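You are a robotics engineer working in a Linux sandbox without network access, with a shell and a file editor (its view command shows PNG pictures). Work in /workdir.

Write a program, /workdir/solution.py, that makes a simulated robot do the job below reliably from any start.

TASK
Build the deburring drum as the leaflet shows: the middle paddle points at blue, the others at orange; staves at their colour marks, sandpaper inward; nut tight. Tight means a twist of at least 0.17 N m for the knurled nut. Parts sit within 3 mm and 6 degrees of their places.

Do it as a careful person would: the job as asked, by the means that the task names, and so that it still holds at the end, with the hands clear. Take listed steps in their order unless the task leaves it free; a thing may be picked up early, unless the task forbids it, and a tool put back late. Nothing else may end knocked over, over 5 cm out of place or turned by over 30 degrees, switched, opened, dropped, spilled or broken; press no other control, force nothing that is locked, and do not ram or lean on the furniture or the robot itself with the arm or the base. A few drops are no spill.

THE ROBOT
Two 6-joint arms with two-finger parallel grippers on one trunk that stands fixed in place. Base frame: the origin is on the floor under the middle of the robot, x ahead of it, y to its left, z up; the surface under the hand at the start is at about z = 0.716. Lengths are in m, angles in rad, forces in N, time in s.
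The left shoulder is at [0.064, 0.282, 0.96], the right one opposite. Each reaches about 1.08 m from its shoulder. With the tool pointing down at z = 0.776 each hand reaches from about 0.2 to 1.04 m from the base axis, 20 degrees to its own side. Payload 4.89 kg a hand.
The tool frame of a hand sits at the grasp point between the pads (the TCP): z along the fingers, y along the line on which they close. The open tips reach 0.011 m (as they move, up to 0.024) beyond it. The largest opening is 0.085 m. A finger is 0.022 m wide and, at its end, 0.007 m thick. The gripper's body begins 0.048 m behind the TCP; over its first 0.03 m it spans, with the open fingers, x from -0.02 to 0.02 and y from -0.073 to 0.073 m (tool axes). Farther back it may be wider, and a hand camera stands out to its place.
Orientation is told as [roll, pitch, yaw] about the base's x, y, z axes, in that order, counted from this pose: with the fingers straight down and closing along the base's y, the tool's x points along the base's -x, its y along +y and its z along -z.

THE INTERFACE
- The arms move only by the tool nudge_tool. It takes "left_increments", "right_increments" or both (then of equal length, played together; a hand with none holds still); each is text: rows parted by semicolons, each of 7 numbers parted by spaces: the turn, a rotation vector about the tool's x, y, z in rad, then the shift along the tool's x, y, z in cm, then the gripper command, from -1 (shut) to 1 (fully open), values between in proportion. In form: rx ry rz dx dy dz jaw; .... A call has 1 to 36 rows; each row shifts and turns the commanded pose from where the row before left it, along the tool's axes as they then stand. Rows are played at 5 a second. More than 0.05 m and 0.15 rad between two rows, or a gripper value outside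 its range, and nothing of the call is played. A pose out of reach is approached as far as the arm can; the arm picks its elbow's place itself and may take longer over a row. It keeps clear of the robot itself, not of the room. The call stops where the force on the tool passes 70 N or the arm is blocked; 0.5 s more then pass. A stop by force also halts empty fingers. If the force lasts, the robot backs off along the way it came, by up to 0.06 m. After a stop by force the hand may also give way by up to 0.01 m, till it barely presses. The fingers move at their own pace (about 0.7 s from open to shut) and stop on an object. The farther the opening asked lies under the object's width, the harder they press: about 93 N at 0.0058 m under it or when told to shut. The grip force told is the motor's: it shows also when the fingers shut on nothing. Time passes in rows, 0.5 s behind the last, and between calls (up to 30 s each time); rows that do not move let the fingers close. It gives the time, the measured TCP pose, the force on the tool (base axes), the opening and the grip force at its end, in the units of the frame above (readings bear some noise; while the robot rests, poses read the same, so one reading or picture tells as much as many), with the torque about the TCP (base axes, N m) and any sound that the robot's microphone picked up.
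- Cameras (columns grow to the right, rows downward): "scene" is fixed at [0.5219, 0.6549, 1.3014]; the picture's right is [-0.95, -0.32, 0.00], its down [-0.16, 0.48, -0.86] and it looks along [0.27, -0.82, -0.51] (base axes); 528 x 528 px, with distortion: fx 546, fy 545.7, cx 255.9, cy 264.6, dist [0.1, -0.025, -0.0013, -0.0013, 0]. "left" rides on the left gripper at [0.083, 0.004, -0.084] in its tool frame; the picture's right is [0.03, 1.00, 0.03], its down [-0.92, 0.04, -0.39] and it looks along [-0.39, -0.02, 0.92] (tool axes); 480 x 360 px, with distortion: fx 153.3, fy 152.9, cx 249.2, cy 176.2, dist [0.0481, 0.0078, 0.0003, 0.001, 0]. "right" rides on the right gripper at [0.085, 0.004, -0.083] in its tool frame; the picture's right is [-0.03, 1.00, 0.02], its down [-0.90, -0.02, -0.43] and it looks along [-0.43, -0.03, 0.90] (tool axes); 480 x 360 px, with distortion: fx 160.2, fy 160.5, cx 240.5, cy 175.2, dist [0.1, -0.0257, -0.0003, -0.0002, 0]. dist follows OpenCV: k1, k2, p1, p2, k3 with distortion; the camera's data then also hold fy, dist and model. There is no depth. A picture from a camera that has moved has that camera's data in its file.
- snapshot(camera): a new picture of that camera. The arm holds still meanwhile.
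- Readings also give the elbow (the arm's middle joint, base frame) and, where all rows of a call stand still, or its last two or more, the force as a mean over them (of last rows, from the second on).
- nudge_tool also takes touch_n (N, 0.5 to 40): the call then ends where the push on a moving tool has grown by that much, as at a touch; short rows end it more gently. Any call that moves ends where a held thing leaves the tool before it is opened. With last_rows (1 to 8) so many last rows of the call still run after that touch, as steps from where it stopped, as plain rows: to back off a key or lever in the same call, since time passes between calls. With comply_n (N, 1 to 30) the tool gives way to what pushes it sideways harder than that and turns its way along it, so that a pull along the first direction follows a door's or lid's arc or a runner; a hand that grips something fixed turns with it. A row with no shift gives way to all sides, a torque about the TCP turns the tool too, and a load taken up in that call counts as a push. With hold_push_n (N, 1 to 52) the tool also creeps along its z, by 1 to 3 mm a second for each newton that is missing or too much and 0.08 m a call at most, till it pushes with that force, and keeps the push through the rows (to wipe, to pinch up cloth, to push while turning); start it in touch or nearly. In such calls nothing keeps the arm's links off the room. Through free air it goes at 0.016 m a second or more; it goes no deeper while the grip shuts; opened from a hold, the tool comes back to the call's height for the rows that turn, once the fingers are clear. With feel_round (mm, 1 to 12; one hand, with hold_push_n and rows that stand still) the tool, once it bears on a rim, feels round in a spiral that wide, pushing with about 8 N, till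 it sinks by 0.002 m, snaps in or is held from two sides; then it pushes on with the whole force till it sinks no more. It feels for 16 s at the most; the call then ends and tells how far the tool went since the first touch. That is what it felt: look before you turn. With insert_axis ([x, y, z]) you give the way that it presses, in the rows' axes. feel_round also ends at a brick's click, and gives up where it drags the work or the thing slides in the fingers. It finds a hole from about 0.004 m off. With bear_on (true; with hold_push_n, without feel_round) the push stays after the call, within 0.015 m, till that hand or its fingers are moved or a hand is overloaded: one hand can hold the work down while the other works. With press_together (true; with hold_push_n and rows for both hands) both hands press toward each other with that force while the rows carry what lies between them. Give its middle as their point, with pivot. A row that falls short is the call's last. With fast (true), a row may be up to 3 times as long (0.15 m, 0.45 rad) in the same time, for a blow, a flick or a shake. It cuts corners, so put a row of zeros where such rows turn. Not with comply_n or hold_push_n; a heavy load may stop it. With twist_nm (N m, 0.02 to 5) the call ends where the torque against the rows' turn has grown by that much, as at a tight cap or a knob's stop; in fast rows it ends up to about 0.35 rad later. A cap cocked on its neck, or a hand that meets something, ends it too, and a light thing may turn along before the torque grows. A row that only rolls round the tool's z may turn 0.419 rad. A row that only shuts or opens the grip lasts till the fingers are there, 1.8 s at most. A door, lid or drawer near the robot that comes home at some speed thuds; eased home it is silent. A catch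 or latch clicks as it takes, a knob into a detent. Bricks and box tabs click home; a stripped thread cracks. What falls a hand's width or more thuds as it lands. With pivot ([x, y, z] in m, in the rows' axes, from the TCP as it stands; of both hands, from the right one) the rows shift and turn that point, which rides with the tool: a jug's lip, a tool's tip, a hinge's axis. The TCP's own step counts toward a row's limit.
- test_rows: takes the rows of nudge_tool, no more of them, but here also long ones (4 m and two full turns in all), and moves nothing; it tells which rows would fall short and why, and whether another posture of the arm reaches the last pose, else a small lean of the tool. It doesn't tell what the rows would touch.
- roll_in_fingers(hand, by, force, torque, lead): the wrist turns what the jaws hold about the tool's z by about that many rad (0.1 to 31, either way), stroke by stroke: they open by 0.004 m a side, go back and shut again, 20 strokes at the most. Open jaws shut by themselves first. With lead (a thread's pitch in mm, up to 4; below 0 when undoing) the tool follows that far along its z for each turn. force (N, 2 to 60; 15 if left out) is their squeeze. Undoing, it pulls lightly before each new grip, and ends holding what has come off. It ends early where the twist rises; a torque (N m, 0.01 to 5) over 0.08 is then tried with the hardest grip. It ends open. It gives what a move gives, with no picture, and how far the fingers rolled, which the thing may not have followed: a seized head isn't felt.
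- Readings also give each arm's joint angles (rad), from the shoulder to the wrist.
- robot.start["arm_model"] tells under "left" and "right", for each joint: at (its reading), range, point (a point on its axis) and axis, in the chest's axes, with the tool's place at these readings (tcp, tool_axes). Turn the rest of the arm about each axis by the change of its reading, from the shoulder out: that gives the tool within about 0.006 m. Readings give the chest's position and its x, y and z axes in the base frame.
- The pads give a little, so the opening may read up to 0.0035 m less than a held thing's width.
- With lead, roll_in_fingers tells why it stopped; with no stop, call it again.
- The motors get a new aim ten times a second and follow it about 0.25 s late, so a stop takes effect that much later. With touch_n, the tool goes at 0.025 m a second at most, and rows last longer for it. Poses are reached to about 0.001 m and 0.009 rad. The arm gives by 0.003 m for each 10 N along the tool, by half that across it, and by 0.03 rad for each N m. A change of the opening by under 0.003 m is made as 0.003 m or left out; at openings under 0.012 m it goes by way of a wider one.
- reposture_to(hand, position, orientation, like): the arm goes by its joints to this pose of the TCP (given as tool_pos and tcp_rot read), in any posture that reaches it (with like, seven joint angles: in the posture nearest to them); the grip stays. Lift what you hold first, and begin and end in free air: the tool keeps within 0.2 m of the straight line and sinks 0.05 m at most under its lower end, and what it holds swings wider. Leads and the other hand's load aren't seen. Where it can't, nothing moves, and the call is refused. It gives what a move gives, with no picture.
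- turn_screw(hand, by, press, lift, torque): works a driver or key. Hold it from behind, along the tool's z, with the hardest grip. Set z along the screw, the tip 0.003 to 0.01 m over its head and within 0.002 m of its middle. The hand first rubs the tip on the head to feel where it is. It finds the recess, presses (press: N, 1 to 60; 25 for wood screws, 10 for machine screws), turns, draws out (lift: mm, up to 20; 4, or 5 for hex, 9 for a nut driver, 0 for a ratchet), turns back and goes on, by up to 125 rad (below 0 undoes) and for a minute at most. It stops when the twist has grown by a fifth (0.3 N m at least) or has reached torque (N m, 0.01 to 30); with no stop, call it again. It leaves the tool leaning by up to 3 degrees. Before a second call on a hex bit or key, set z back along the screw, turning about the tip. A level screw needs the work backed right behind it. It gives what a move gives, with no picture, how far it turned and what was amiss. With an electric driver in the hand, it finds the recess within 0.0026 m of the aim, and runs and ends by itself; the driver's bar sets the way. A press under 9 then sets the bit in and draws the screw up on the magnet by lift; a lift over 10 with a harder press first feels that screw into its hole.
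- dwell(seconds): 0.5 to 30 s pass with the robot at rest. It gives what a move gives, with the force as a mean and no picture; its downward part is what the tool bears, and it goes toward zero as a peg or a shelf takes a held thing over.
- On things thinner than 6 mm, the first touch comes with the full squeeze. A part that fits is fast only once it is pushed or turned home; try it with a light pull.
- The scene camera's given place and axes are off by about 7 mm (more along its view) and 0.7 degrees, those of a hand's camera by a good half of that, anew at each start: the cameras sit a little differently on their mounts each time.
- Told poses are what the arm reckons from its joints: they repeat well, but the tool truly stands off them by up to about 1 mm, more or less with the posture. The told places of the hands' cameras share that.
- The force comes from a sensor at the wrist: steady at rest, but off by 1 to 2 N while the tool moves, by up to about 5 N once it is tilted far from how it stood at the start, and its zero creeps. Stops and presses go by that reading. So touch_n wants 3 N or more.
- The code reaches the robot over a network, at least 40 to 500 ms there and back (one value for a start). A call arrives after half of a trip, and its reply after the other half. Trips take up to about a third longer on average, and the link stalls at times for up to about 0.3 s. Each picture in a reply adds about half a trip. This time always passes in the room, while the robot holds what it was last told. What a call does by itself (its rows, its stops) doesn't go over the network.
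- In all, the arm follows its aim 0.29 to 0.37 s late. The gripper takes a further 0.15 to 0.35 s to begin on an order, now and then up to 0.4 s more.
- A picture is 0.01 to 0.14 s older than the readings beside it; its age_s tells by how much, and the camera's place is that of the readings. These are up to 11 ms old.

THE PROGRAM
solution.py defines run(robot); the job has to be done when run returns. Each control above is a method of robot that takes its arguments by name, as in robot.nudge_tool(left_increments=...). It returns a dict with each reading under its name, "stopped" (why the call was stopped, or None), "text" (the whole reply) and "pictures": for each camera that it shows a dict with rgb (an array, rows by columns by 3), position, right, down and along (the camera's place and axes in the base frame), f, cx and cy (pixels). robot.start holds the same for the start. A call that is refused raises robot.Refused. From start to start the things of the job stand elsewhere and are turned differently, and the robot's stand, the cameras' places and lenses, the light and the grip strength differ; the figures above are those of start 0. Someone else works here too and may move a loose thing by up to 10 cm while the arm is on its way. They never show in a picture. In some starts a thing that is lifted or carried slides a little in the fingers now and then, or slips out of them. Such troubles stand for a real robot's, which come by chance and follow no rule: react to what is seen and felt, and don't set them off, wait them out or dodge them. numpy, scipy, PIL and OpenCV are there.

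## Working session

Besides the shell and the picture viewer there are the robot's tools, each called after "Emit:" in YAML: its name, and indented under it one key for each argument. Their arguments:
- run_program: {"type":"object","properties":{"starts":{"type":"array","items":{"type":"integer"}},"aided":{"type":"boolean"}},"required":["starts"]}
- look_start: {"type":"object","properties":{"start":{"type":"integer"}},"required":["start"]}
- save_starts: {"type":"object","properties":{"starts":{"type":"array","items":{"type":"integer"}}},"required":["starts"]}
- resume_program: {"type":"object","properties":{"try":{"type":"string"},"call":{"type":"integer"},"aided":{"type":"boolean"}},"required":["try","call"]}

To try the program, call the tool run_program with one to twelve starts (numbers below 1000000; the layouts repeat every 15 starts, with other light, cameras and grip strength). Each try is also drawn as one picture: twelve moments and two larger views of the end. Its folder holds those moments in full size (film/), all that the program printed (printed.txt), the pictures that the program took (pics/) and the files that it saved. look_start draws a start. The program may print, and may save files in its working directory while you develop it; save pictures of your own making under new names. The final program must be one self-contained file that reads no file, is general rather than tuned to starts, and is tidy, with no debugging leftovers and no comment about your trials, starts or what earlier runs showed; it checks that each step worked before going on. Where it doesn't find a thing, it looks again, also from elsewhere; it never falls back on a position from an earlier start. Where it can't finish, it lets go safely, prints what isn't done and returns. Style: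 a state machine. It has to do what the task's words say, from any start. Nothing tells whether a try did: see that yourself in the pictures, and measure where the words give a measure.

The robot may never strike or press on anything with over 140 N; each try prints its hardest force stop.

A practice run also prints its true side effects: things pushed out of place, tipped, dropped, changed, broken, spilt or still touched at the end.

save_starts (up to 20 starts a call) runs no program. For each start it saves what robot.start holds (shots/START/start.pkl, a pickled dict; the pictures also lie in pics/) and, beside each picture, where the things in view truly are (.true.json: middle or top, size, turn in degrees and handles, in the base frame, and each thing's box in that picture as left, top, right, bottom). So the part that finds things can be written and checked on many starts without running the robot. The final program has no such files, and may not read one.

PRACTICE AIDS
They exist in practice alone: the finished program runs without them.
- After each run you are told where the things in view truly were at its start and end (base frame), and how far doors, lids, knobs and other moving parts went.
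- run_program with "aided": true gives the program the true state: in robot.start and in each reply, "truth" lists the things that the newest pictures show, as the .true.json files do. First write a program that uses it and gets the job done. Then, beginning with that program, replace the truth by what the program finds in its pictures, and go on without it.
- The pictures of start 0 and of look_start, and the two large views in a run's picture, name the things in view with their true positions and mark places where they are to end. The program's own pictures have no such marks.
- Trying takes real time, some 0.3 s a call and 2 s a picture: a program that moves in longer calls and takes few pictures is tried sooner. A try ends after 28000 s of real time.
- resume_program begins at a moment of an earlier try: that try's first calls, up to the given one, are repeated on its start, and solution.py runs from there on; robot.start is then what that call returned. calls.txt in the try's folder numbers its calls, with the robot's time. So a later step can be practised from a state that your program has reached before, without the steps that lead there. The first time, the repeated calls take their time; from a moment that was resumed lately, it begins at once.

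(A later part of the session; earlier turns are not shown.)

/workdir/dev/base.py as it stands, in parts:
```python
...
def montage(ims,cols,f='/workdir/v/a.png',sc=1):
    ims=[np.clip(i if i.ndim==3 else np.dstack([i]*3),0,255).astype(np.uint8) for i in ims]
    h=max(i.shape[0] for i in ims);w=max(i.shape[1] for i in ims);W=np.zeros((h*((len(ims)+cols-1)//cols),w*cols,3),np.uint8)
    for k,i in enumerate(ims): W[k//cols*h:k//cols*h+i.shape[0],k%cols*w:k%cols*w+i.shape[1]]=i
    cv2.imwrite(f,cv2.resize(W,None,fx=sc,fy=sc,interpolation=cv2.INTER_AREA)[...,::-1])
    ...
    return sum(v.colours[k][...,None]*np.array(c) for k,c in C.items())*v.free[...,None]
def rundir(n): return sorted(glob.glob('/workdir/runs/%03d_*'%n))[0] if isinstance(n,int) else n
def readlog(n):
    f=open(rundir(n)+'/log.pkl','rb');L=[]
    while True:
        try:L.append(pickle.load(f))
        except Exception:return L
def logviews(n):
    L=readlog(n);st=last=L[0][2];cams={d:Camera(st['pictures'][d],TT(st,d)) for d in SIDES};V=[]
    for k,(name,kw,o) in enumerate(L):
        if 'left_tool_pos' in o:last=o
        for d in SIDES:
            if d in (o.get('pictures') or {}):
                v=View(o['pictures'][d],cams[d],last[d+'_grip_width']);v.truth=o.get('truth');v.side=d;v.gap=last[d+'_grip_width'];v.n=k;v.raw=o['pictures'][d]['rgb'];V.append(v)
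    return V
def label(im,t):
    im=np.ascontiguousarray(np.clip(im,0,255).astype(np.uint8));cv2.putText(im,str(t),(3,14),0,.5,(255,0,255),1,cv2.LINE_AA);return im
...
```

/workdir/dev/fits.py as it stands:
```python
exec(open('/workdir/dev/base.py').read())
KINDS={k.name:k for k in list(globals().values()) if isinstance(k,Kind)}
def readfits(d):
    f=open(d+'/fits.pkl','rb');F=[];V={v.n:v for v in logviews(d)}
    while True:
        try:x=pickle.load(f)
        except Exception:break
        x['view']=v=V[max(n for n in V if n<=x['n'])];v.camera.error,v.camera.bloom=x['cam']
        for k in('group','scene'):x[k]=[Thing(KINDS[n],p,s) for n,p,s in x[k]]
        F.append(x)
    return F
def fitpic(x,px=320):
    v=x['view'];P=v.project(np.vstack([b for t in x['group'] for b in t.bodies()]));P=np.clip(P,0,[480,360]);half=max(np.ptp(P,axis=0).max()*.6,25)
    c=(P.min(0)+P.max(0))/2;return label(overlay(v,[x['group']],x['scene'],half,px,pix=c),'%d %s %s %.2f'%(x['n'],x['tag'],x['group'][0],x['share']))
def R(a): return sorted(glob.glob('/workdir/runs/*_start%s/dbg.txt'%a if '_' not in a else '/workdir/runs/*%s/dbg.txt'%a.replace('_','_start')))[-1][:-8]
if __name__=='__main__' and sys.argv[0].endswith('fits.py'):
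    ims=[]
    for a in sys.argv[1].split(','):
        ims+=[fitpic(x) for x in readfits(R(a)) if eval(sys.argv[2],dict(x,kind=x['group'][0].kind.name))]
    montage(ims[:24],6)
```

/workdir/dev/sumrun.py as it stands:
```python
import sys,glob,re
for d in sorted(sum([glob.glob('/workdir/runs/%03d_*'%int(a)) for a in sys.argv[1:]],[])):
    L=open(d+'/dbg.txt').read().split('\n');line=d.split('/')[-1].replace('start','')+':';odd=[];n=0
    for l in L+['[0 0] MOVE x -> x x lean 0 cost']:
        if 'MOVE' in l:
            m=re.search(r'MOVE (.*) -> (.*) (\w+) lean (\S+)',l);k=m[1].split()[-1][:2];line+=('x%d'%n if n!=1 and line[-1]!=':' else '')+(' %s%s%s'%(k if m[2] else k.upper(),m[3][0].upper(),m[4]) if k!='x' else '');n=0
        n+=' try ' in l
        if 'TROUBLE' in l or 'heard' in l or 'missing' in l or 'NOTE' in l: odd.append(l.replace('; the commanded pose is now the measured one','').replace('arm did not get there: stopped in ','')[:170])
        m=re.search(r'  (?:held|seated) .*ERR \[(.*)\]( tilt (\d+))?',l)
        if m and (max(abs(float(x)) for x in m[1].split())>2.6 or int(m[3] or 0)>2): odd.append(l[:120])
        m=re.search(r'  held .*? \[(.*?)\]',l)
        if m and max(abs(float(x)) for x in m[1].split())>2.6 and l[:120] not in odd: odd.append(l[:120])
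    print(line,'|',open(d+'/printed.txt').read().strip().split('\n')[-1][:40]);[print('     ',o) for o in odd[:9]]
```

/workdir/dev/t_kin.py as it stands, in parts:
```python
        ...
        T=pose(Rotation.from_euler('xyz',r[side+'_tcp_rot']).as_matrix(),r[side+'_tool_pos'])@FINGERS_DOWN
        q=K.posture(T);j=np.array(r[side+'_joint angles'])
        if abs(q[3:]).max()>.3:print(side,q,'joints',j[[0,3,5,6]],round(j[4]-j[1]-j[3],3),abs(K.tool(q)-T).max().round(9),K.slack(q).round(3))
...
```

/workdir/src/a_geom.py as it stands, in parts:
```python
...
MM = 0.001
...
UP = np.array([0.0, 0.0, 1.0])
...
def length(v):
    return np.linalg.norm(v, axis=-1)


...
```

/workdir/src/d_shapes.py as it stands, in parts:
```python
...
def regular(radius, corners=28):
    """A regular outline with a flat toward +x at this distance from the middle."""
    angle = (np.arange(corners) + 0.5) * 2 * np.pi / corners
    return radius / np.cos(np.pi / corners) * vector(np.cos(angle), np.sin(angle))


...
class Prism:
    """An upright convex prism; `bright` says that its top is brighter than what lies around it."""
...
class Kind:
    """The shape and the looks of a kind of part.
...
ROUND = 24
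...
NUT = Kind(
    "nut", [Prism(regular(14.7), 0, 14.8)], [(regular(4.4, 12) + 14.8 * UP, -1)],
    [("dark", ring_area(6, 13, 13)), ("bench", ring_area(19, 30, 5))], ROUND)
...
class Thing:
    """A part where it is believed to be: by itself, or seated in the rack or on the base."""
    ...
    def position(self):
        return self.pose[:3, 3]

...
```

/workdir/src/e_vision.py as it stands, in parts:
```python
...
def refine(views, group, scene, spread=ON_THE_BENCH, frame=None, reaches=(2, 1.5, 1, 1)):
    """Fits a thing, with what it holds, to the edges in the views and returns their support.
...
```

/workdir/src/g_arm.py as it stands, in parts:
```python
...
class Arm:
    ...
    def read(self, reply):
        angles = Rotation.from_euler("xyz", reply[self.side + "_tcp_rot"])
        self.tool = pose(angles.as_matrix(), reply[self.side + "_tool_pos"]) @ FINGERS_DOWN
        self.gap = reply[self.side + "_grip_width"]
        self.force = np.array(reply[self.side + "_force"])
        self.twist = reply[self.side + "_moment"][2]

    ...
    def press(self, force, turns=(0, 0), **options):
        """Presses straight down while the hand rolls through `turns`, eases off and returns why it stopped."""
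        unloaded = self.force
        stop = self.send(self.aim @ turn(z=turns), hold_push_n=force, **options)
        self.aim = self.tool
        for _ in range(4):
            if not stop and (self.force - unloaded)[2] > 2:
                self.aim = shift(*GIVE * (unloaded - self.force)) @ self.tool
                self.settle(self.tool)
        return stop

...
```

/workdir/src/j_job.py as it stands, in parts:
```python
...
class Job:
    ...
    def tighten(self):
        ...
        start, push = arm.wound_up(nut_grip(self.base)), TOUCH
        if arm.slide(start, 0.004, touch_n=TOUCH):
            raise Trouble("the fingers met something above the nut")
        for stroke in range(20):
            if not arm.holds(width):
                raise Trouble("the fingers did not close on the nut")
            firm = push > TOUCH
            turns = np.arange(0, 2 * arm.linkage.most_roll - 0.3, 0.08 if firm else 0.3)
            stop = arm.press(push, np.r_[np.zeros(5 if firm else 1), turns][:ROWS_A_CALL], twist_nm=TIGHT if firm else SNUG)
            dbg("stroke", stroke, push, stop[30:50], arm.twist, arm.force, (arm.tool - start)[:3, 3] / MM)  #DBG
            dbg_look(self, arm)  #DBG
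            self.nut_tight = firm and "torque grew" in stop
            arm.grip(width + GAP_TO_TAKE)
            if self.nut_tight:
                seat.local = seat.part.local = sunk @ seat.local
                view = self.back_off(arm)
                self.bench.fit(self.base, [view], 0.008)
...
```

```bash
cd /workdir && python dev/sumrun.py 23; for s in 35 53; do tail -8 runs/023_start$s/dbg.txt | cut -c1-200; done; du -sh runs; df -h . | tail -1
```

```text
023_35: paL35 paL35 paL35 BAL15 stL38x0 | IndexError: list index out of range
      [41 118]   held paddle 0.56 [0.1 -0.2 0.0 0.0 -0.0 -5.6] ERR [0.8 -0.6 -0.2 -0.1]
      [108 283] TROUBLE stopped in row 8 (left hand): the held thing left the tool
      [118 304] missing ['orange stave']
023_39: paR35 paR35 paL45 BAR0 stL46 stR-38 stR25 stR38 stR46 stR25 diR0 beR0 puR0 nuR0 | The drum is built and its nut is tight.
023_40: paL35 paL35 paL35 BAL30 stL38 stL38 stL-38 stL38 stL25 stL25 diR-30 beL15 puL15 nuL15 | The drum is built and its nut is tight.
      [28 74] TROUBLE too few pictures show the base where it was
023_47: paL52 paR35 paL35 stL30 stL30 stR38 stL30 stL38 stL38 diR0 beR0 puR0 nuR0 | The drum is built and its nut is tight.
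023_48: paL45 paR35 paR35 stR30 stR38 stR25 stL30 stR38 stR38 diR0 beR0 puR0 nuR0 | The drum is built and its nut is tight.
023_49: paL45 paL35 paL35 stL38 stL38 stL-38 stL38 stL38 stL-30 diL15 beL0 puL30 nuL15 | The drum is built and its nut is tight.
023_50: paR35 paL35 paL35x2 paL35 BAL15 stL38 stL38 stL38 stL38 stL38 stL38 diR30 beR30x3 puL15x3 nuR30 | The drum is built and its nut is tight.
      [76 206]   held paddle 0.40 [0.0 0.0 0.0 0.0 0.0 0.0] ERR [1.0 -1.5 0.0 7.5]
      [85 238]   seated paddle 0.54 [-0.3 -0.4 7.2 0.0 -0.0 -4.4] ERR [-0.3 -1.2 7.0 0.3]
      [85 238] NOTE askew upper paddle
      [92 251]   held paddle 0.62 [-0.5 -0.9 -0.0 -0.0 0.0 0.5] ERR [-0.0 -0.5 7.2 -0.2]
      [95 256]   held paddle 0.62 [0.1 -0.0 -0.0 0.0 0.0 -0.6] ERR [-0.0 -0.4 7.3 -0.8]
      [145 364]   held orange stave 0.40 [0.0 0.0 0.0 0.0 0.0 0.0] ERR [0.2 1.1 4.5 -0.1] tilt 1
      [162 408]   held orange stave 0.40 [0.0 0.0 0.0 0.0 0.0 0.0] ERR [-0.5 0.7 4.4 0.4]
      [181 456]   held blue stave 0.30 [0.0 0.0 0.0 0.0 0.0 0.0] ERR [0.5 0.1 3.1 0.3]
      [259 649] NOTE sunk -0.0
023_51: paR52 paR35 paR35 stL30 stL25 stR30 stL30 stL30 stR38 diR0 beR0 puR0 nuR0 | The drum is built and its nut is tight.
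023_52: paR52 paR35 paR35 stR30 stL30 stR38 stR30 stL25 stL30 diR15 beR15 puR15 nuR15 | Not done: the nut may sit off its place.
      [28 66] TROUBLE too few pictures show the base where it was
      [71 193]   held paddle 0.71 [-0.2 0.3 -0.0 -0.0 0.0 -0.9] ERR [-0.5 -0.6 -1.9 -1.3] tilt 3
      [123 336]   held orange stave 0.45 [-0.0 -0.1 -0.0 0.0 -0.0 -0.0] ERR [0.5 -0.2 8.1 -0.7] tilt 1
      [195 530]   held blue stave 0.62 [0.1 -0.0 -0.0 0.0 0.0 -0.0] ERR [-0.5 -0.3 2.8 -0.2] tilt 1
      [262 702]   held pulley 0.83 [0.2 -0.7 0.2 -0.0 -0.0 -0.0] ERR [0.5 0.1 -0.6 -2.9]
      [272 726]   seated pulley 0.93 [-0.5 -0.4 -0.0 0.0 -0.0 -1.4] ERR [-0.5 -0.3 -0.5 -3.8]
      [345 899] NOTE askew nut
023_53: paL52 paR35 paR35 BAL30 stL38 stL38x0 | IndexError: list index out of range
      [28 69] TROUBLE too few pictures show the base where it was
      [155 422] TROUBLE stopped in row 8 (left hand): the held thing left the tool
      [165 440] missing ['orange stave']
023_54: paR45 paR35 paL45 BAR0 stR25 stR-38 stR25 stR38 stR46 stR25 diR0 beR0 puR0 nuR0 | The drum is built and its nut is tight.
      [237 612]   held pulley 0.83 [0.1 -0.0 0.0 -0.0 -0.0 0.0] ERR [-0.3 -0.7 -0.4 2.8]
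023_55: paL45x0 paR45 paL35 paL35 BAL-15 stL46 stL46 stL-38x3 stL46 stL38x3 stL25 diR30 beL15 puL15 nuL15 | The drum is built and its nut is tight.
      [36 112] TROUBLE the fingers did not close on the paddle
      [41 124] missing ['paddle']
      [153 431]   held orange stave 0.68 [-0.0 0.0 -0.0 0.0 0.0 -0.0] ERR [0.2 -0.3 2.7 -0.3] tilt 1
      [159 450] NOTE sunk 3.3
      [199 558] NOTE sunk 0.4
      [234 659]   held end disc 0.79 [0.3 -0.0 0.0 0.0 -0.0 -0.0] ERR [0.9 -1.0 4.1 -0.1] tilt 2
      [244 686]   seated end disc 0.94 [0.0 -0.0 1.1 0.0 0.0 -1.0] ERR [1.0 -0.3 1.9 -4.2]
      [267 749]   held pulley 0.84 [-0.7 0.3 0.3 -0.0 0.0 -0.0] ERR [0.1 0.3 0.5 3.5]
      [270 755]   held pulley 0.68 [-0.0 0.1 -0.0 -0.0 -0.0 -0.0] ERR [-0.0 -0.2 0.3 3.0]
[104 274]   locate rack 0.86 [0.1 0.4 0.0 0.0 0.0 -0.0] ERR [0.1 0.1 -0.2 -0.2]
[107 280]   held orange stave 0.79 [0.1 -0.3 -0.0 -0.0 0.0 0.0] ERR [-0.5 0.3 -0.1 -0.2]
[108 283] ODD {'stopped': 'stopped in row 8 (left hand): the held thing left the tool; the commanded pose is now the measured one'}
[108 283] TROUBLE stopped in row 8 (left hand): the held thing left the tool
[108 283] RECOVER
[118 304]   locate rack 0.89 [0.4 -0.3 0.0 -0.0 -0.0 -0.0] ERR [0.5 -0.2 -0.2 -0.2]
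[118 304] missing ['orange stave']
[118 304] FIND
[155 422] TROUBLE stopped in row 8 (left hand): the held thing left the tool
[155 422] RECOVER
[165 440]   locate base 0.88 [-0.9 0.4 0.0 0.0 -0.0 0.2] ERR [0.3 1.7 -0.2 0.0]
[165 440]   locate rack 0.88 [-0.2 0.1 0.0 -0.0 0.0 -0.2] ERR [0.5 1.6 -0.2 -0.1]
[165 440]   locate pulley 0.92 [-0.4 0.1 0.0 -0.0 0.0 -1.9] ERR [0.4 1.4 -0.1 -3.3]
[165 440]   locate bearing 0.65 [0.1 0.3 0.0 0.0 0.0 -0.0] ERR [0.4 0.8 -0.6 -0.0]
[165 440] missing ['orange stave']
[165 440] FIND
2.8G	runs
/dev/vda        252G  4.2G   77G   6% /
```

```bash
cd /workdir && export OMP_NUM_THREADS=1 OPENBLAS_NUM_THREADS=1 && cat > /tmp/a.py <<'E'
exec(open('/workdir/dev/fits.py').read().split("if __name__")[0])
for s,a in (('35',106),('53',153),('44',129)):
    L=readlog(R(s))
    for k in range(a,a+5):
        n,kw,o=L[k]
        if n!='snapshot':
            side='left' if 'left_increments' in kw else 'right'
            print(s,k,o['time'],o[side+'_tool_pos'],o[side+'_grip_width'],o[side+'_gripper_force'],o[side+'_force'],o['stopped'])
V=logviews(R('35'))[-5:]+logviews(R('53'))[-4:]
montage([label(v.raw,v.n) for v in V],3)
E
python /tmp/a.py; grep -n "seated nut" runs/02[123]_*/dbg.txt | cut -c1-150
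```

```text
35 106 280.2 [0.9102, 0.2844, 0.8121] 0.0059 67.3 [1.2, -2.3, 1.4] None
35 108 282.6 [0.9101, 0.2842, 0.8424] 0.0 50.8 [1.3, -1.9, 0.8] stopped in row 8 (left hand): the held thing left the tool; the commanded pose is now the measured one
35 109 283.7 [0.9101, 0.2842, 0.8427] 0.0 51.4 [1.1, -2.1, 1.1] None
35 110 285.1 [0.9101, 0.2842, 0.8427] 0.0139 0.1 [1.4, -1.8, 1.2] None
53 153 419.0 [0.8335, 0.2149, 0.8291] 0.0061 91.3 [0.9, -1.0, 0.1] None
53 155 421.5 [0.8334, 0.2149, 0.8593] 0.0 73.7 [0.3, -1.0, -0.7] stopped in row 8 (left hand): the held thing left the tool; the commanded pose is now the measured one
53 156 422.5 [0.8334, 0.215, 0.8592] 0.0 72.8 [0.3, -0.9, -0.9] None
53 157 424.0 [0.8334, 0.215, 0.8592] 0.0141 0.3 [0.5, -0.7, -1.1] None
44 129 369.8 [0.8098, 0.1326, 0.8179] 0.0061 64.6 [0.2, 0.3, 0.0] None
44 131 372.1 [0.8099, 0.1326, 0.8465] 0.0 50.6 [0.1, 0.1, 0.0] stopped in row 8 (right hand): the held thing left the tool; the commanded pose is now the measured one
44 132 373.1 [0.8099, 0.1326, 0.8466] 0.0 50.8 [0.5, 0.4, -0.1] None
44 133 374.6 [0.8099, 0.1326, 0.8467] 0.014 0.0 [0.3, 0.5, -0.1] None
runs/021_start23/dbg.txt:154:[340 913]   seated nut 0.64 [-0.8 0.5 1.6 -0.0 -0.0 -0.1] ERR [-0.2 1.1 0.5 0.0]
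runs/021_start33/dbg.txt:148:[331 845]   seated nut 0.45 [-0.8 0.3 1.6 -0.0 0.0 0.0] ERR [-1.2 -0.3 -0.4 0.0]
runs/022_start36/dbg.txt:239:[419 1302]   seated nut 0.66 [0.5 0.0 0.2 0.0 0.0 -0.0] ERR [1.0 0.4 -0.2 0.0]
runs/022_start36/dbg.txt:258:[471 1429]   seated nut 0.57 [-0.5 -0.0 -0.3 0.0 0.0 0.0] ERR [-0.2 -0.5 -0.7 -0.0]
runs/022_start37/dbg.txt:128:[265 725]   seated nut 0.61 [-0.1 0.2 -0.4 0.0 0.0 -0.0] ERR [0.1 1.1 -0.2 -0.0]
runs/022_start37/dbg.txt:147:[317 859]   seated nut 0.57 [-0.9 0.2 1.7 0.0 0.0 0.0] ERR [-0.6 0.4 2.0 -0.0]
runs/022_start38/dbg.txt:141:[287 714]   seated nut 0.80 [-0.5 -0.3 0.1 0.0 -0.0 -0.0] ERR [0.9 0.1 -1.9 0.0]
runs/022_start38/dbg.txt:162:[346 854]   seated nut 0.66 [-1.1 0.5 1.7 0.0 -0.0 -0.0] ERR [0.5 -0.3 0.2 0.0]
runs/022_start40/dbg.txt:147:[353 1017]   seated nut 0.68 [-0.7 0.4 0.5 0.0 0.0 -0.0] ERR [-0.8 0.2 1.5 0.0]
runs/022_start40/dbg.txt:164:[399 1137]   seated nut 0.48 [-0.6 0.5 1.0 0.0 -0.0 -0.0] ERR [-0.7 0.1 0.9 -0.0]
runs/022_start41/dbg.txt:125:[256 670]   seated nut 0.70 [-0.8 -0.9 1.2 0.0 0.0 -0.0] ERR [-1.2 -0.7 -1.0 0.0]
runs/022_start41/dbg.txt:146:[315 817]   seated nut 0.49 [-0.2 0.3 4.5 0.0 0.0 0.0] ERR [-0.5 0.1 4.0 0.0]
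runs/022_start42/dbg.txt:122:[250 684]   seated nut 0.80 [-0.1 0.0 -0.7 0.0 0.0 -0.0] ERR [0.5 -0.1 -0.2 0.0]
runs/022_start42/dbg.txt:139:[297 814]   seated nut 0.66 [-0.6 0.6 1.1 0.0 0.0 -0.0] ERR [-0.4 0.7 0.4 0.0]
runs/022_start43/dbg.txt:128:[261 710]   seated nut 0.59 [0.2 0.4 -0.2 0.0 0.0 -0.0] ERR [-0.3 0.1 0.0 -0.0]
runs/022_start43/dbg.txt:153:[319 860]   seated nut 0.73 [-0.9 0.2 1.6 0.0 -0.0 -0.0] ERR [-0.3 0.1 0.5 0.0]
runs/022_start45/dbg.txt:132:[276 748]   seated nut 0.73 [-0.7 -0.9 1.5 0.0 0.0 -0.0] ERR [-1.1 -0.2 -0.1 -0.0]
runs/022_start45/dbg.txt:153:[335 909]   seated nut 0.73 [-0.9 0.2 1.7 0.0 0.0 -0.0] ERR [-1.4 0.6 2.1 -0.0]
runs/022_start46/dbg.txt:151:[325 824]   seated nut 0.59 [-0.8 0.2 0.7 0.0 0.0 0.0] ERR [-0.6 0.1 1.3 0.0]
runs/022_start46/dbg.txt:176:[388 978]   seated nut 0.61 [-1.0 0.3 1.7 0.0 -0.0 0.0] ERR [-0.9 -0.4 0.9 0.0]
runs/023_start39/dbg.txt:130:[267 745]   seated nut 0.57 [0.1 0.3 -0.3 -0.0 0.0 0.0] ERR [-0.0 0.8 -0.2 0.0]
runs/023_start39/dbg.txt:149:[322 892]   seated nut 0.43 [-0.7 0.3 1.6 0.0 -0.0 -0.0] ERR [-0.6 0.1 1.6 -0.0]
runs/023_start40/dbg.txt:133:[295 841]   seated nut 0.57 [-0.9 0.3 0.8 0.0 0.0 -0.0] ERR [-0.5 -0.7 1.8 0.0]
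runs/023_start40/dbg.txt:150:[342 960]   seated nut 0.39 [-0.7 0.3 1.1 0.0 -0.0 -0.0] ERR [-0.0 -0.5 1.0 0.0]
runs/023_start47/dbg.txt:122:[257 690]   seated nut 0.55 [0.0 -0.3 -0.8 0.0 0.0 0.0] ERR [0.1 0.0 0.0 0.0]
runs/023_start47/dbg.txt:139:[303 818]   seated nut 0.55 [-0.9 0.2 1.3 0.0 0.0 0.0] ERR [-0.4 -0.2 1.3 0.0]
runs/023_start48/dbg.txt:122:[251 653]   seated nut 0.68 [0.4 0.6 0.9 0.0 -0.0 -0.0] ERR [0.4 0.4 -1.6 0.0]
runs/023_start48/dbg.txt:143:[311 794]   seated nut 0.64 [-0.9 0.5 2.0 -0.0 0.0 -0.0] ERR [-0.8 -0.2 0.9 0.0]
runs/023_start49/dbg.txt:123:[257 644]   seated nut 0.52 [-0.7 0.2 0.6 0.0 0.0 -0.0] ERR [-0.9 -0.2 0.6 -0.0]
runs/023_start49/dbg.txt:148:[342 839]   seated nut 0.55 [0.4 0.5 1.0 -0.0 -0.0 -0.0] ERR [0.6 -0.1 0.4 0.0]
runs/023_start50/dbg.txt:148:[308 782]   seated nut 0.77 [-0.2 -0.3 -0.2 0.0 0.0 0.0] ERR [0.3 -0.0 -0.0 -0.0]
runs/023_start50/dbg.txt:165:[356 893]   seated nut 0.39 [-1.1 0.3 1.6 -0.0 -0.0 -0.0] ERR [-0.7 0.6 1.3 -0.0]
runs/023_start51/dbg.txt:123:[258 680]   seated nut 0.61 [0.5 -0.1 0.2 -0.0 -0.0 -0.0] ERR [0.9 -0.3 -0.2 0.0]
runs/023_start51/dbg.txt:142:[308 800]   seated nut 0.61 [-0.7 0.0 0.8 -0.0 0.0 -0.0] ERR [-0.9 -0.2 0.4 -0.0]
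runs/023_start52/dbg.txt:127:[287 763]   seated nut 0.52 [-0.3 -0.4 0.7 0.0 0.0 0.0] ERR [0.4 -0.4 -0.0 -0.0]
runs/023_start52/dbg.txt:144:[345 899]   seated nut 0.47 [-0.4 -0.1 5.5 -0.0 0.0 0.0] ERR [-0.1 -0.0 -0.2 0.0]
runs/023_start54/dbg.txt:129:[259 662]   seated nut 0.64 [0.2 0.3 -0.2 0.0 -0.0 -0.0] ERR [0.0 -0.1 -0.1 0.0]
runs/023_start54/dbg.txt:148:[310 788]   seated nut 0.52 [-0.5 0.3 1.2 0.0 0.0 0.0] ERR [-0.7 -1.0 1.2 -0.0]
runs/023_start55/dbg.txt:148:[292 808]   seated nut 0.66 [-0.5 0.6 1.0 0.0 -0.0 -0.0] ERR [-0.7 1.0 1.9 0.0]
runs/023_start55/dbg.txt:165:[340 920]   seated nut 0.48 [-0.5 0.4 1.1 0.0 -0.0 -0.0] ERR [-0.0 1.1 1.0 -0.0]
```

View /workdir/v/a.png

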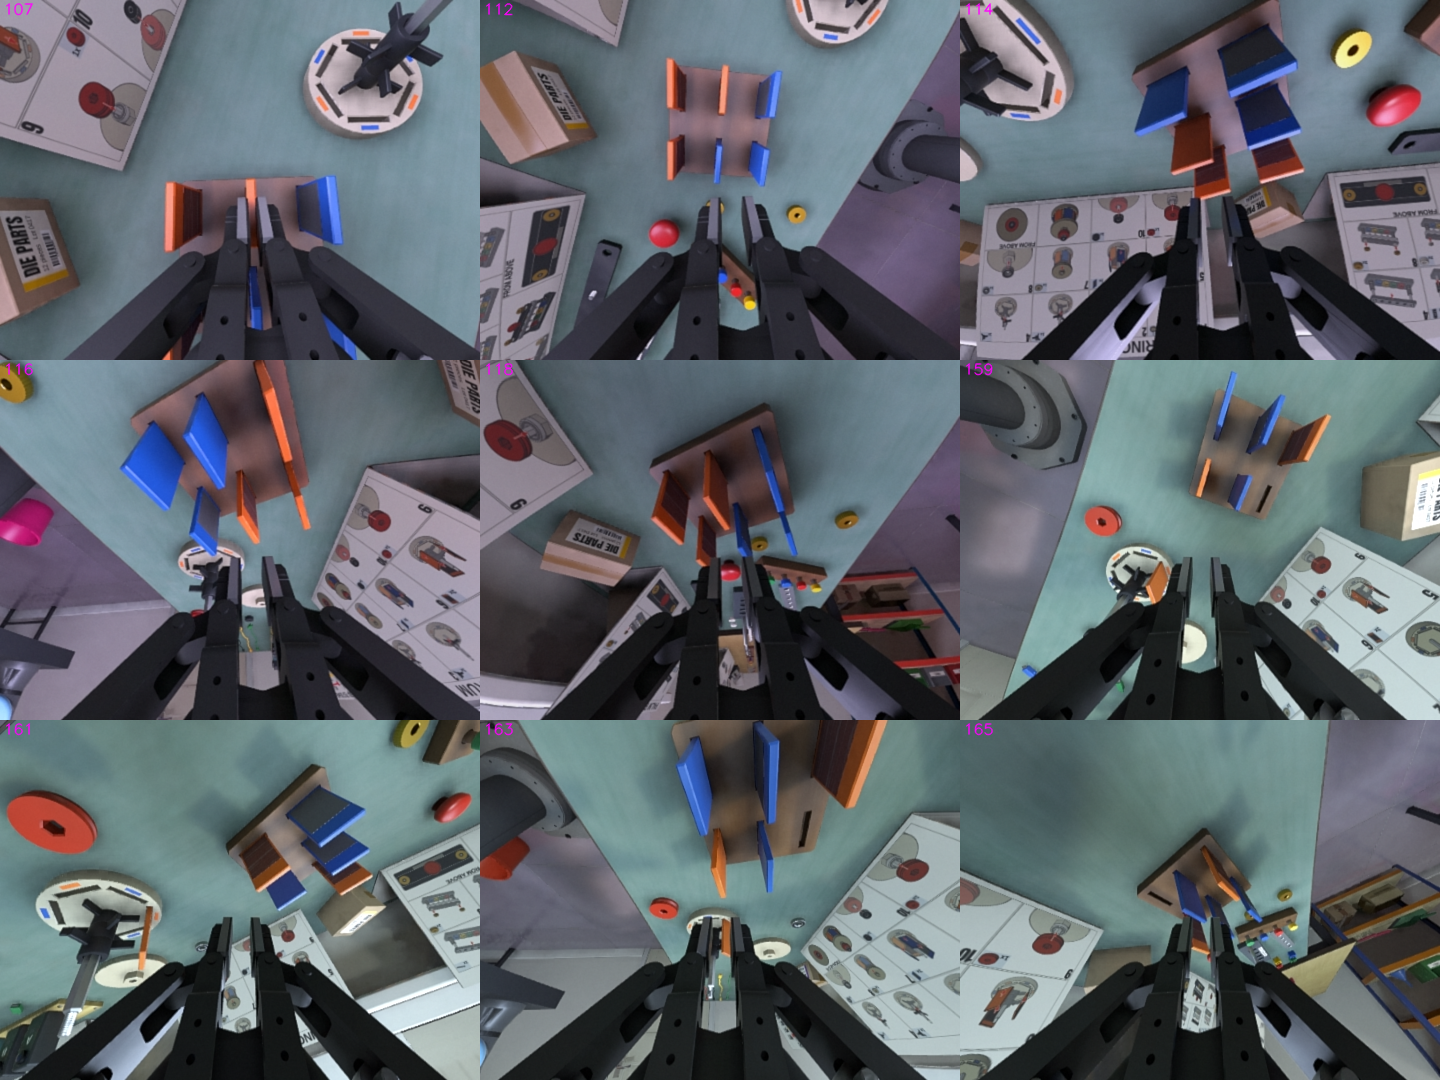

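```bash
cd /workdir && export OMP_NUM_THREADS=1 OPENBLAS_NUM_THREADS=1 && python dev/fits.py 39,40,47,48,50,52 "kind=='nut' and tag=='seated'"; grep -h -A22 TIGHTEN runs/023_start52/dbg.txt | cut -c1-170
```

```text
[287 763] TIGHTEN
[291 776]   locate base 0.80 [0.5 0.1 0.0 -0.0 -0.0 -0.1] ERR [1.2 0.0 -0.5 0.1]
[294 786] stroke 0 4.5 : the torque grew by -0.02 [0.6 0.5 1. ] [-1.179 -0.623 -0.337]
[295 786]     [('base', 114.0, 0.713), ('lley', -124.0, 0.842), (' nut', 55.0, 0.867)]
[302 805] stroke 1 32.0  -0.01 [ 1.1  0.8 -0.2] [ 0.121 -0.023 -0.637]
[303 805]     [('base', 114.0, 0.713), ('lley', -124.0, 0.842), (' nut', -81.0, 0.866)]
[310 823] stroke 2 35.0  -0.03 [1.5 0.9 2.2] [ 1.421  0.277 -1.037]
[311 823]     [('base', 114.0, 0.713), ('lley', -124.0, 0.842), (' nut', 144.0, 0.866)]
[318 841] stroke 3 38.0  0.0 [ 3.2 -1.2  2.1] [ 1.321 -0.323 -1.537]
[319 841]     [('base', 114.0, 0.713), ('lley', -124.0, 0.842), (' nut', 9.0, 0.865)]
[326 860] stroke 4 41.0  -0.01 [ 2.  -1.2  1. ] [ 2.221  1.277 -4.737]
[327 860]     [('base', 114.0, 0.713), ('lley', -124.0, 0.842), (' nut', -124.0, 0.865)]
[335 880] stroke 5 44.0  -0.03 [1.1 0.4 1.3] [ 1.221 -0.123 -6.037]
[336 880]     [('base', 114.0, 0.713), ('lley', -132.0, 0.842), (' nut', 102.0, 0.864)]
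[340 893] stroke 6 47.0 : the torque grew by -0.05 [ 0.3 -1.6  2.4] [ 1.521  0.677 -5.937]
[341 893]     [('base', 115.0, 0.713), ('lley', -129.0, 0.842), (' nut', 59.0, 0.864)]
[345 899]   seated nut 0.47 [-0.4 -0.1 5.5 -0.0 0.0 0.0] ERR [-0.1 -0.0 -0.2 0.0]
[345 899] NOTE askew nut
[345 899] LEAVE
```

View /workdir/v/a.png

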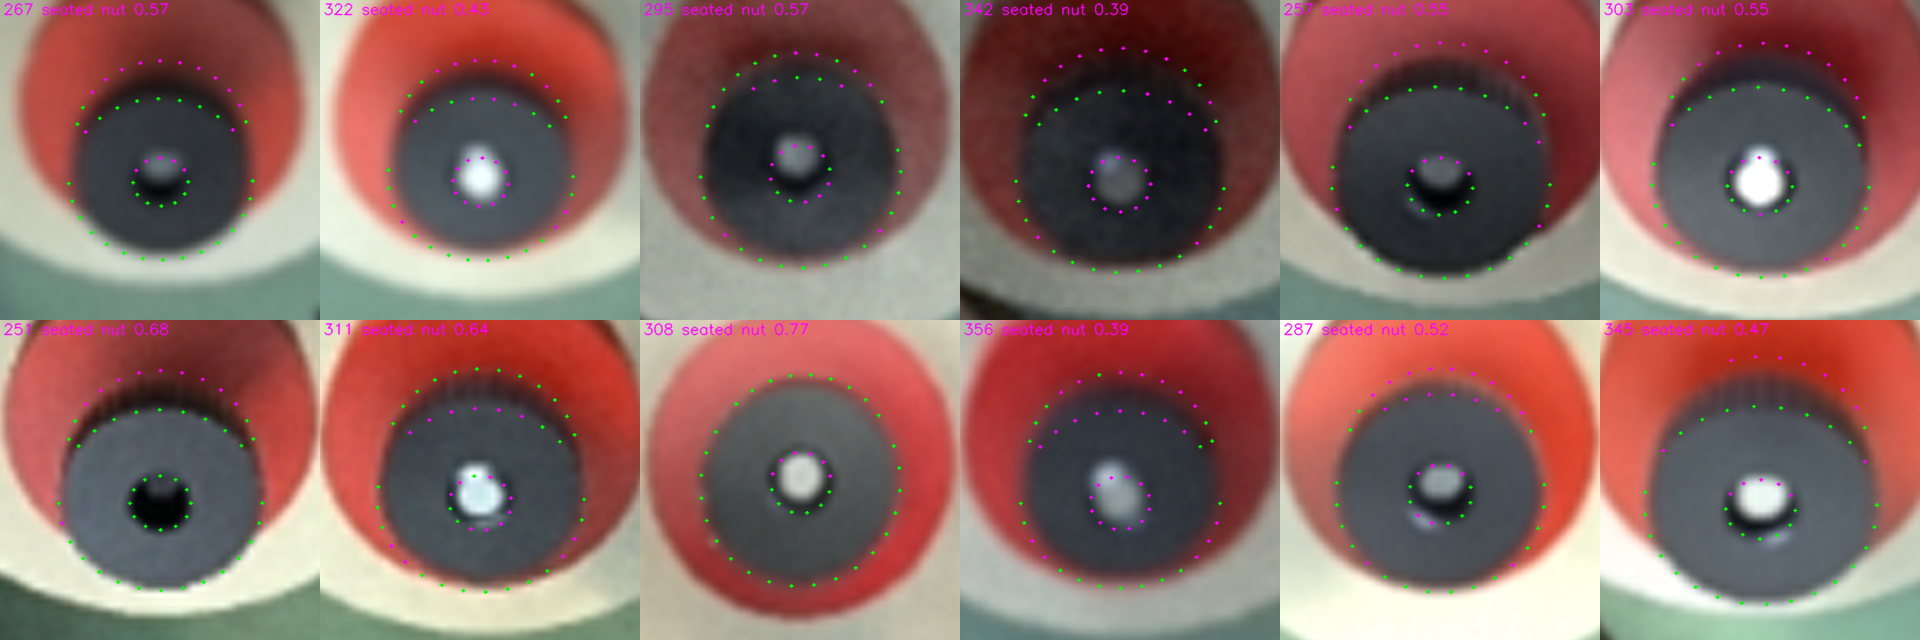

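```bash
cd /workdir && export OMP_NUM_THREADS=1 OPENBLAS_NUM_THREADS=1 && cat > dev/strokes.py <<'E'
exec(open('/workdir/dev/fits.py').read().split("if __name__")[0])
for d in sorted(sum([glob.glob('/workdir/runs/%03d_*'%int(a)) for a in sys.argv[1:]],[])):
    L=readlog(d);out=[];tot=0
    for k,(n,kw,o) in enumerate(L):
        if 'twist_nm' in kw:
            s='left' if 'left_increments' in kw else 'right'
            p=[x[2] for x in L[:k] if s+'_tool_pos' in x[2]][-1]
            a=abs(o[s+'_joint angles'][6]-p[s+'_joint angles'][6])/2/np.pi;tot+=a
            fz=o[s+'_force'][2]-p[s+'_force'][2]
            g=p[s+'_gripper_force']
            if kw['hold_push_n']>10 or o['stopped']: out.append('%.2f:%dN%s m%.2f f%.0f dz%.1f'%(tot,kw['hold_push_n'],'*' if o['stopped'] else '',o[s+'_moment'][2]-p[s+'_moment'][2],fz,1e3*(o[s+'_tool_pos'][2]-p[s+'_tool_pos'][2])))
            else: out.append('(%.2f)'%(o[s+'_moment'][2]-p[s+'_moment'][2]))
    if out: print(d[-11:],'g%.0f'%g,' | '.join(out).replace(') | (',' '))
E
python dev/strokes.py 21 22 23
cat > /tmp/b.py <<'E'
exec(open('/workdir/dev/fits.py').read().split("if __name__")[0])
F=[]
for d in sorted(glob.glob('/workdir/runs/02[23]_*')):
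    F+=[x for x in readfits(d) if x['group'][0].kind is NUT and length(x['view'].eye-x['group'][0].position)<.2]
print(len(F))
for R_,foot,top in ((14.7,0,14.8),(14.7,3,14.8),(14.7,4.5,14.8),(14.7,6,14.8),(14.3,3,14.8),(14.3,4.5,14.8),(14.0,4.5,14.8),(14.3,4.5,15.3),(14.3,4,14.3)):
    K=Kind('nut',[Prism(regular(R_),foot,top)],[(regular(4.4,12)+top*UP,-1)],[],ROUND);S={}
    for x in F:
        t=Thing(K,x['before'] if x['tag']=='seated' else x['group'][0].pose,x['group'][0].size);p=t.position.copy()
        sh=refine([x['view']],[t],[o for o in x['scene'] if o.kind is not NUT],(.5*MM,.5*MM,MM if x['tag']=='seated' else .3*MM,0,0,0))
        S.setdefault(x['tag'],[]).append((sh,(t.position-p)[2]/MM,length((t.position-p)[:2])/MM))
    print(R_,foot,top,{k:np.mean(v,0).round(2) for k,v in S.items()})
E
python /tmp/b.py
```

```text
021_start23 g81 (0.01 0.03 0.03 0.01 0.04 -0.02 0.03) | 6.57:4N* m-0.11 f-0 dz-0.9 | 6.62:30N* m0.02 f3 dz-0.1
021_start33 g59 (0.02 0.03 0.04 0.03 0.03 0.03 0.05 0.01) | 7.23:4N* m-0.07 f-1 dz-0.4 | 7.30:30N* m-0.14 f3 dz-0.4
022_start36 g87 (-0.01 -0.01 0.04 0.02 0.01 0.03) | 6.13:4N* m-0.04 f0 dz-0.8 | 6.18:32N* m-0.12 f2 dz-0.2
022_start37 g85 (0.04 0.03 0.02 -0.01 0.04 -0.01) | 5.78:4N* m-0.03 f-0 dz-0.4 | 5.84:32N* m-0.17 f3 dz-0.4
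022_start38 g54 (0.00 0.03 0.03 0.01 0.04 0.01 0.03) | 6.56:4N* m-0.12 f0 dz-0.4 | 6.60:32N* m-0.18 f3 dz0.0
022_start40 g63 (0.03 -0.01 0.02 0.02 0.02) | 5.30:4N* m-0.06 f-0 dz-0.9 | 5.34:32N* m-0.13 f3 dz0.1
022_start41 g48 (0.01 0.03 0.03 0.03 0.02 0.01 0.01) | 6.94:4N* m-0.10 f-0 dz-0.8 | 6.99:32N* m-0.16 f4 dz0.2
022_start42 g90 (0.04 0.01 0.01 0.03 0.05) | 5.28:4N* m-0.05 f1 dz-1.1 | 5.34:32N* m-0.14 f2 dz0.0
022_start43 g88 (0.02 0.00 0.00 0.04) | 4.09:4N* m0.01 f0 dz-0.7 | 4.47:32N m0.03 f33 dz-0.6 | 5.23:4N* m-0.09 f0 dz-0.9 | 5.27:32N* m-0.11 f2 dz-0.3
022_start45 g70 (0.02 0.00 0.02 0.03 0.00 -0.01 0.04) | 7.05:4N* m-0.06 f1 dz-1.1 | 7.11:32N* m-0.16 f2 dz-1.4
022_start46 g68 (0.01 -0.02 0.02 0.00) | 4.03:4N* m-0.01 f0 dz-0.5 | 4.41:32N m0.02 f30 dz-0.5 | 4.93:4N* m-0.05 f0 dz-0.6 | 4.98:32N* m-0.03 f2 dz-0.2
023_start39 g78 (0.01 0.02 0.01 0.04 0.03 0.05) | 5.89:4N* m-0.05 f1 dz-0.7 | 5.93:32N* m-0.19 f3 dz0.0
023_start40 g64 (0.03 0.01 0.05 0.02 0.01) | 5.31:4N* m0.01 f1 dz-0.8 | 5.37:32N* m-0.13 f2 dz-0.1
023_start47 g40 (0.07 0.05 0.03 0.05 0.06) | 5.25:4N* m-0.07 f1 dz-1.3 | 5.30:32N* m-0.13 f3 dz-0.3
023_start48 g54 (0.02 0.01 0.03 0.03 0.01 0.02 0.04) | 7.18:4N* m-0.08 f-0 dz-0.8 | 7.23:32N* m-0.14 f1 dz0.1
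023_start49 g88 (0.02 0.03) | 2.60:4N* m-0.02 f2 dz-1.1 | 2.98:32N m0.03 f30 dz-0.9 | 3.36:35N m0.01 f31 dz-0.9 | 3.75:38N m0.01 f36 dz-1.1 | 4.13:41N m0.01 f40 dz-1.1 | 4.51:44N m0.02 f42 dz-1.2 | 4.89:47N m0.04 f46 dz-1.9 | 5.27:50N m0.03 f48 dz-3.9 | 5.63:50N* m-0.10 f1 dz-5.8
023_start50 g52 (0.01 0.04 0.02 -0.01 0.01) | 5.23:4N* m-0.05 f1 dz-1.0 | 5.29:32N* m-0.14 f4 dz0.2
023_start51 g33 (0.01 0.05 0.02 0.05 0.02 0.00) | 6.13:4N* m-0.11 f0 dz-0.9 | 6.18:32N* m-0.19 f2 dz-0.5
023_start52 g56 0.38:4N* m-0.02 f1 dz-0.4 | 0.76:32N m0.04 f32 dz-0.9 | 1.15:35N m0.04 f35 dz-0.9 | 1.53:38N m0.06 f37 dz-1.9 | 1.91:41N m0.09 f41 dz-4.1 | 2.29:44N m0.10 f43 dz-6.1 | 2.42:47N* m-0.04 f3 dz-5.7
023_start54 g44 (0.04 0.02 0.04 0.03 0.01 0.02) | 5.88:4N* m-0.04 f-0 dz-0.5 | 5.94:32N* m-0.06 f3 dz-4.9
023_start55 g50 (0.03 0.00 0.02 -0.01 0.01) | 5.33:4N* m-0.04 f1 dz-1.0 | 5.39:32N* m-0.16 f2 dz-6.0Traceback (most recent call last):
  File "/tmp/b.py", line 4, in <module>
    F+=[x for x in readfits(d) if x['group'][0].kind is NUT and length(x['view'].eye-x['group'][0].position)<.2]
                   ~~~~~~~~^^^
  File "<string>", line 4, in readfits
FileNotFoundError: [Errno 2] No such file or directory: '/workdir/runs/022_start35/fits.pkl'
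```

```bash
cd /workdir && export OMP_NUM_THREADS=1 OPENBLAS_NUM_THREADS=1 && sed -i "s#glob.glob('/workdir/runs/02\[23\]_\*')#[f[:-9] for f in glob.glob('/workdir/runs/02[23]_*/fits.pkl')]#" /tmp/b.py && python /tmp/b.py
```

```text
89
14.7 0 14.8 {'locate': array([ 0.73, -0.05,  0.01]), 'held': array([ 0.58, -0.02,  0.14]), 'seated': array([0.58, 0.75, 0.7 ])}
14.7 3 14.8 {'locate': array([ 0.81, -0.04,  0.14]), 'held': array([ 0.69, -0.06,  0.28]), 'seated': array([0.69, 0.71, 0.55])}
14.7 4.5 14.8 {'locate': array([ 0.82, -0.04,  0.24]), 'held': array([ 0.72, -0.01,  0.14]), 'seated': array([0.69, 0.53, 0.41])}
14.7 6 14.8 {'locate': array([ 0.82, -0.03,  0.35]), 'held': array([0.7 , 0.03, 0.18]), 'seated': array([0.7 , 0.41, 0.35])}
14.3 3 14.8 {'locate': array([0.8 , 0.04, 0.23]), 'held': array([0.72, 0.13, 0.21]), 'seated': array([0.68, 1.05, 0.31])}
14.3 4.5 14.8 {'locate': array([0.81, 0.04, 0.33]), 'held': array([0.72, 0.16, 0.23]), 'seated': array([0.67, 0.92, 0.29])}
14.0 4.5 14.8 {'locate': array([0.77, 0.06, 0.42]), 'held': array([0.63, 0.19, 0.34]), 'seated': array([0.64, 0.97, 0.34])}
14.3 4.5 15.3 {'locate': array([0.81, 0.01, 0.44]), 'held': array([0.72, 0.08, 0.32]), 'seated': array([0.69, 0.78, 0.28])}
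14.3 4 14.3 {'locate': array([0.8 , 0.07, 0.24]), 'held': array([0.71, 0.22, 0.22]), 'seated': array([0.65, 1.05, 0.29])}
```

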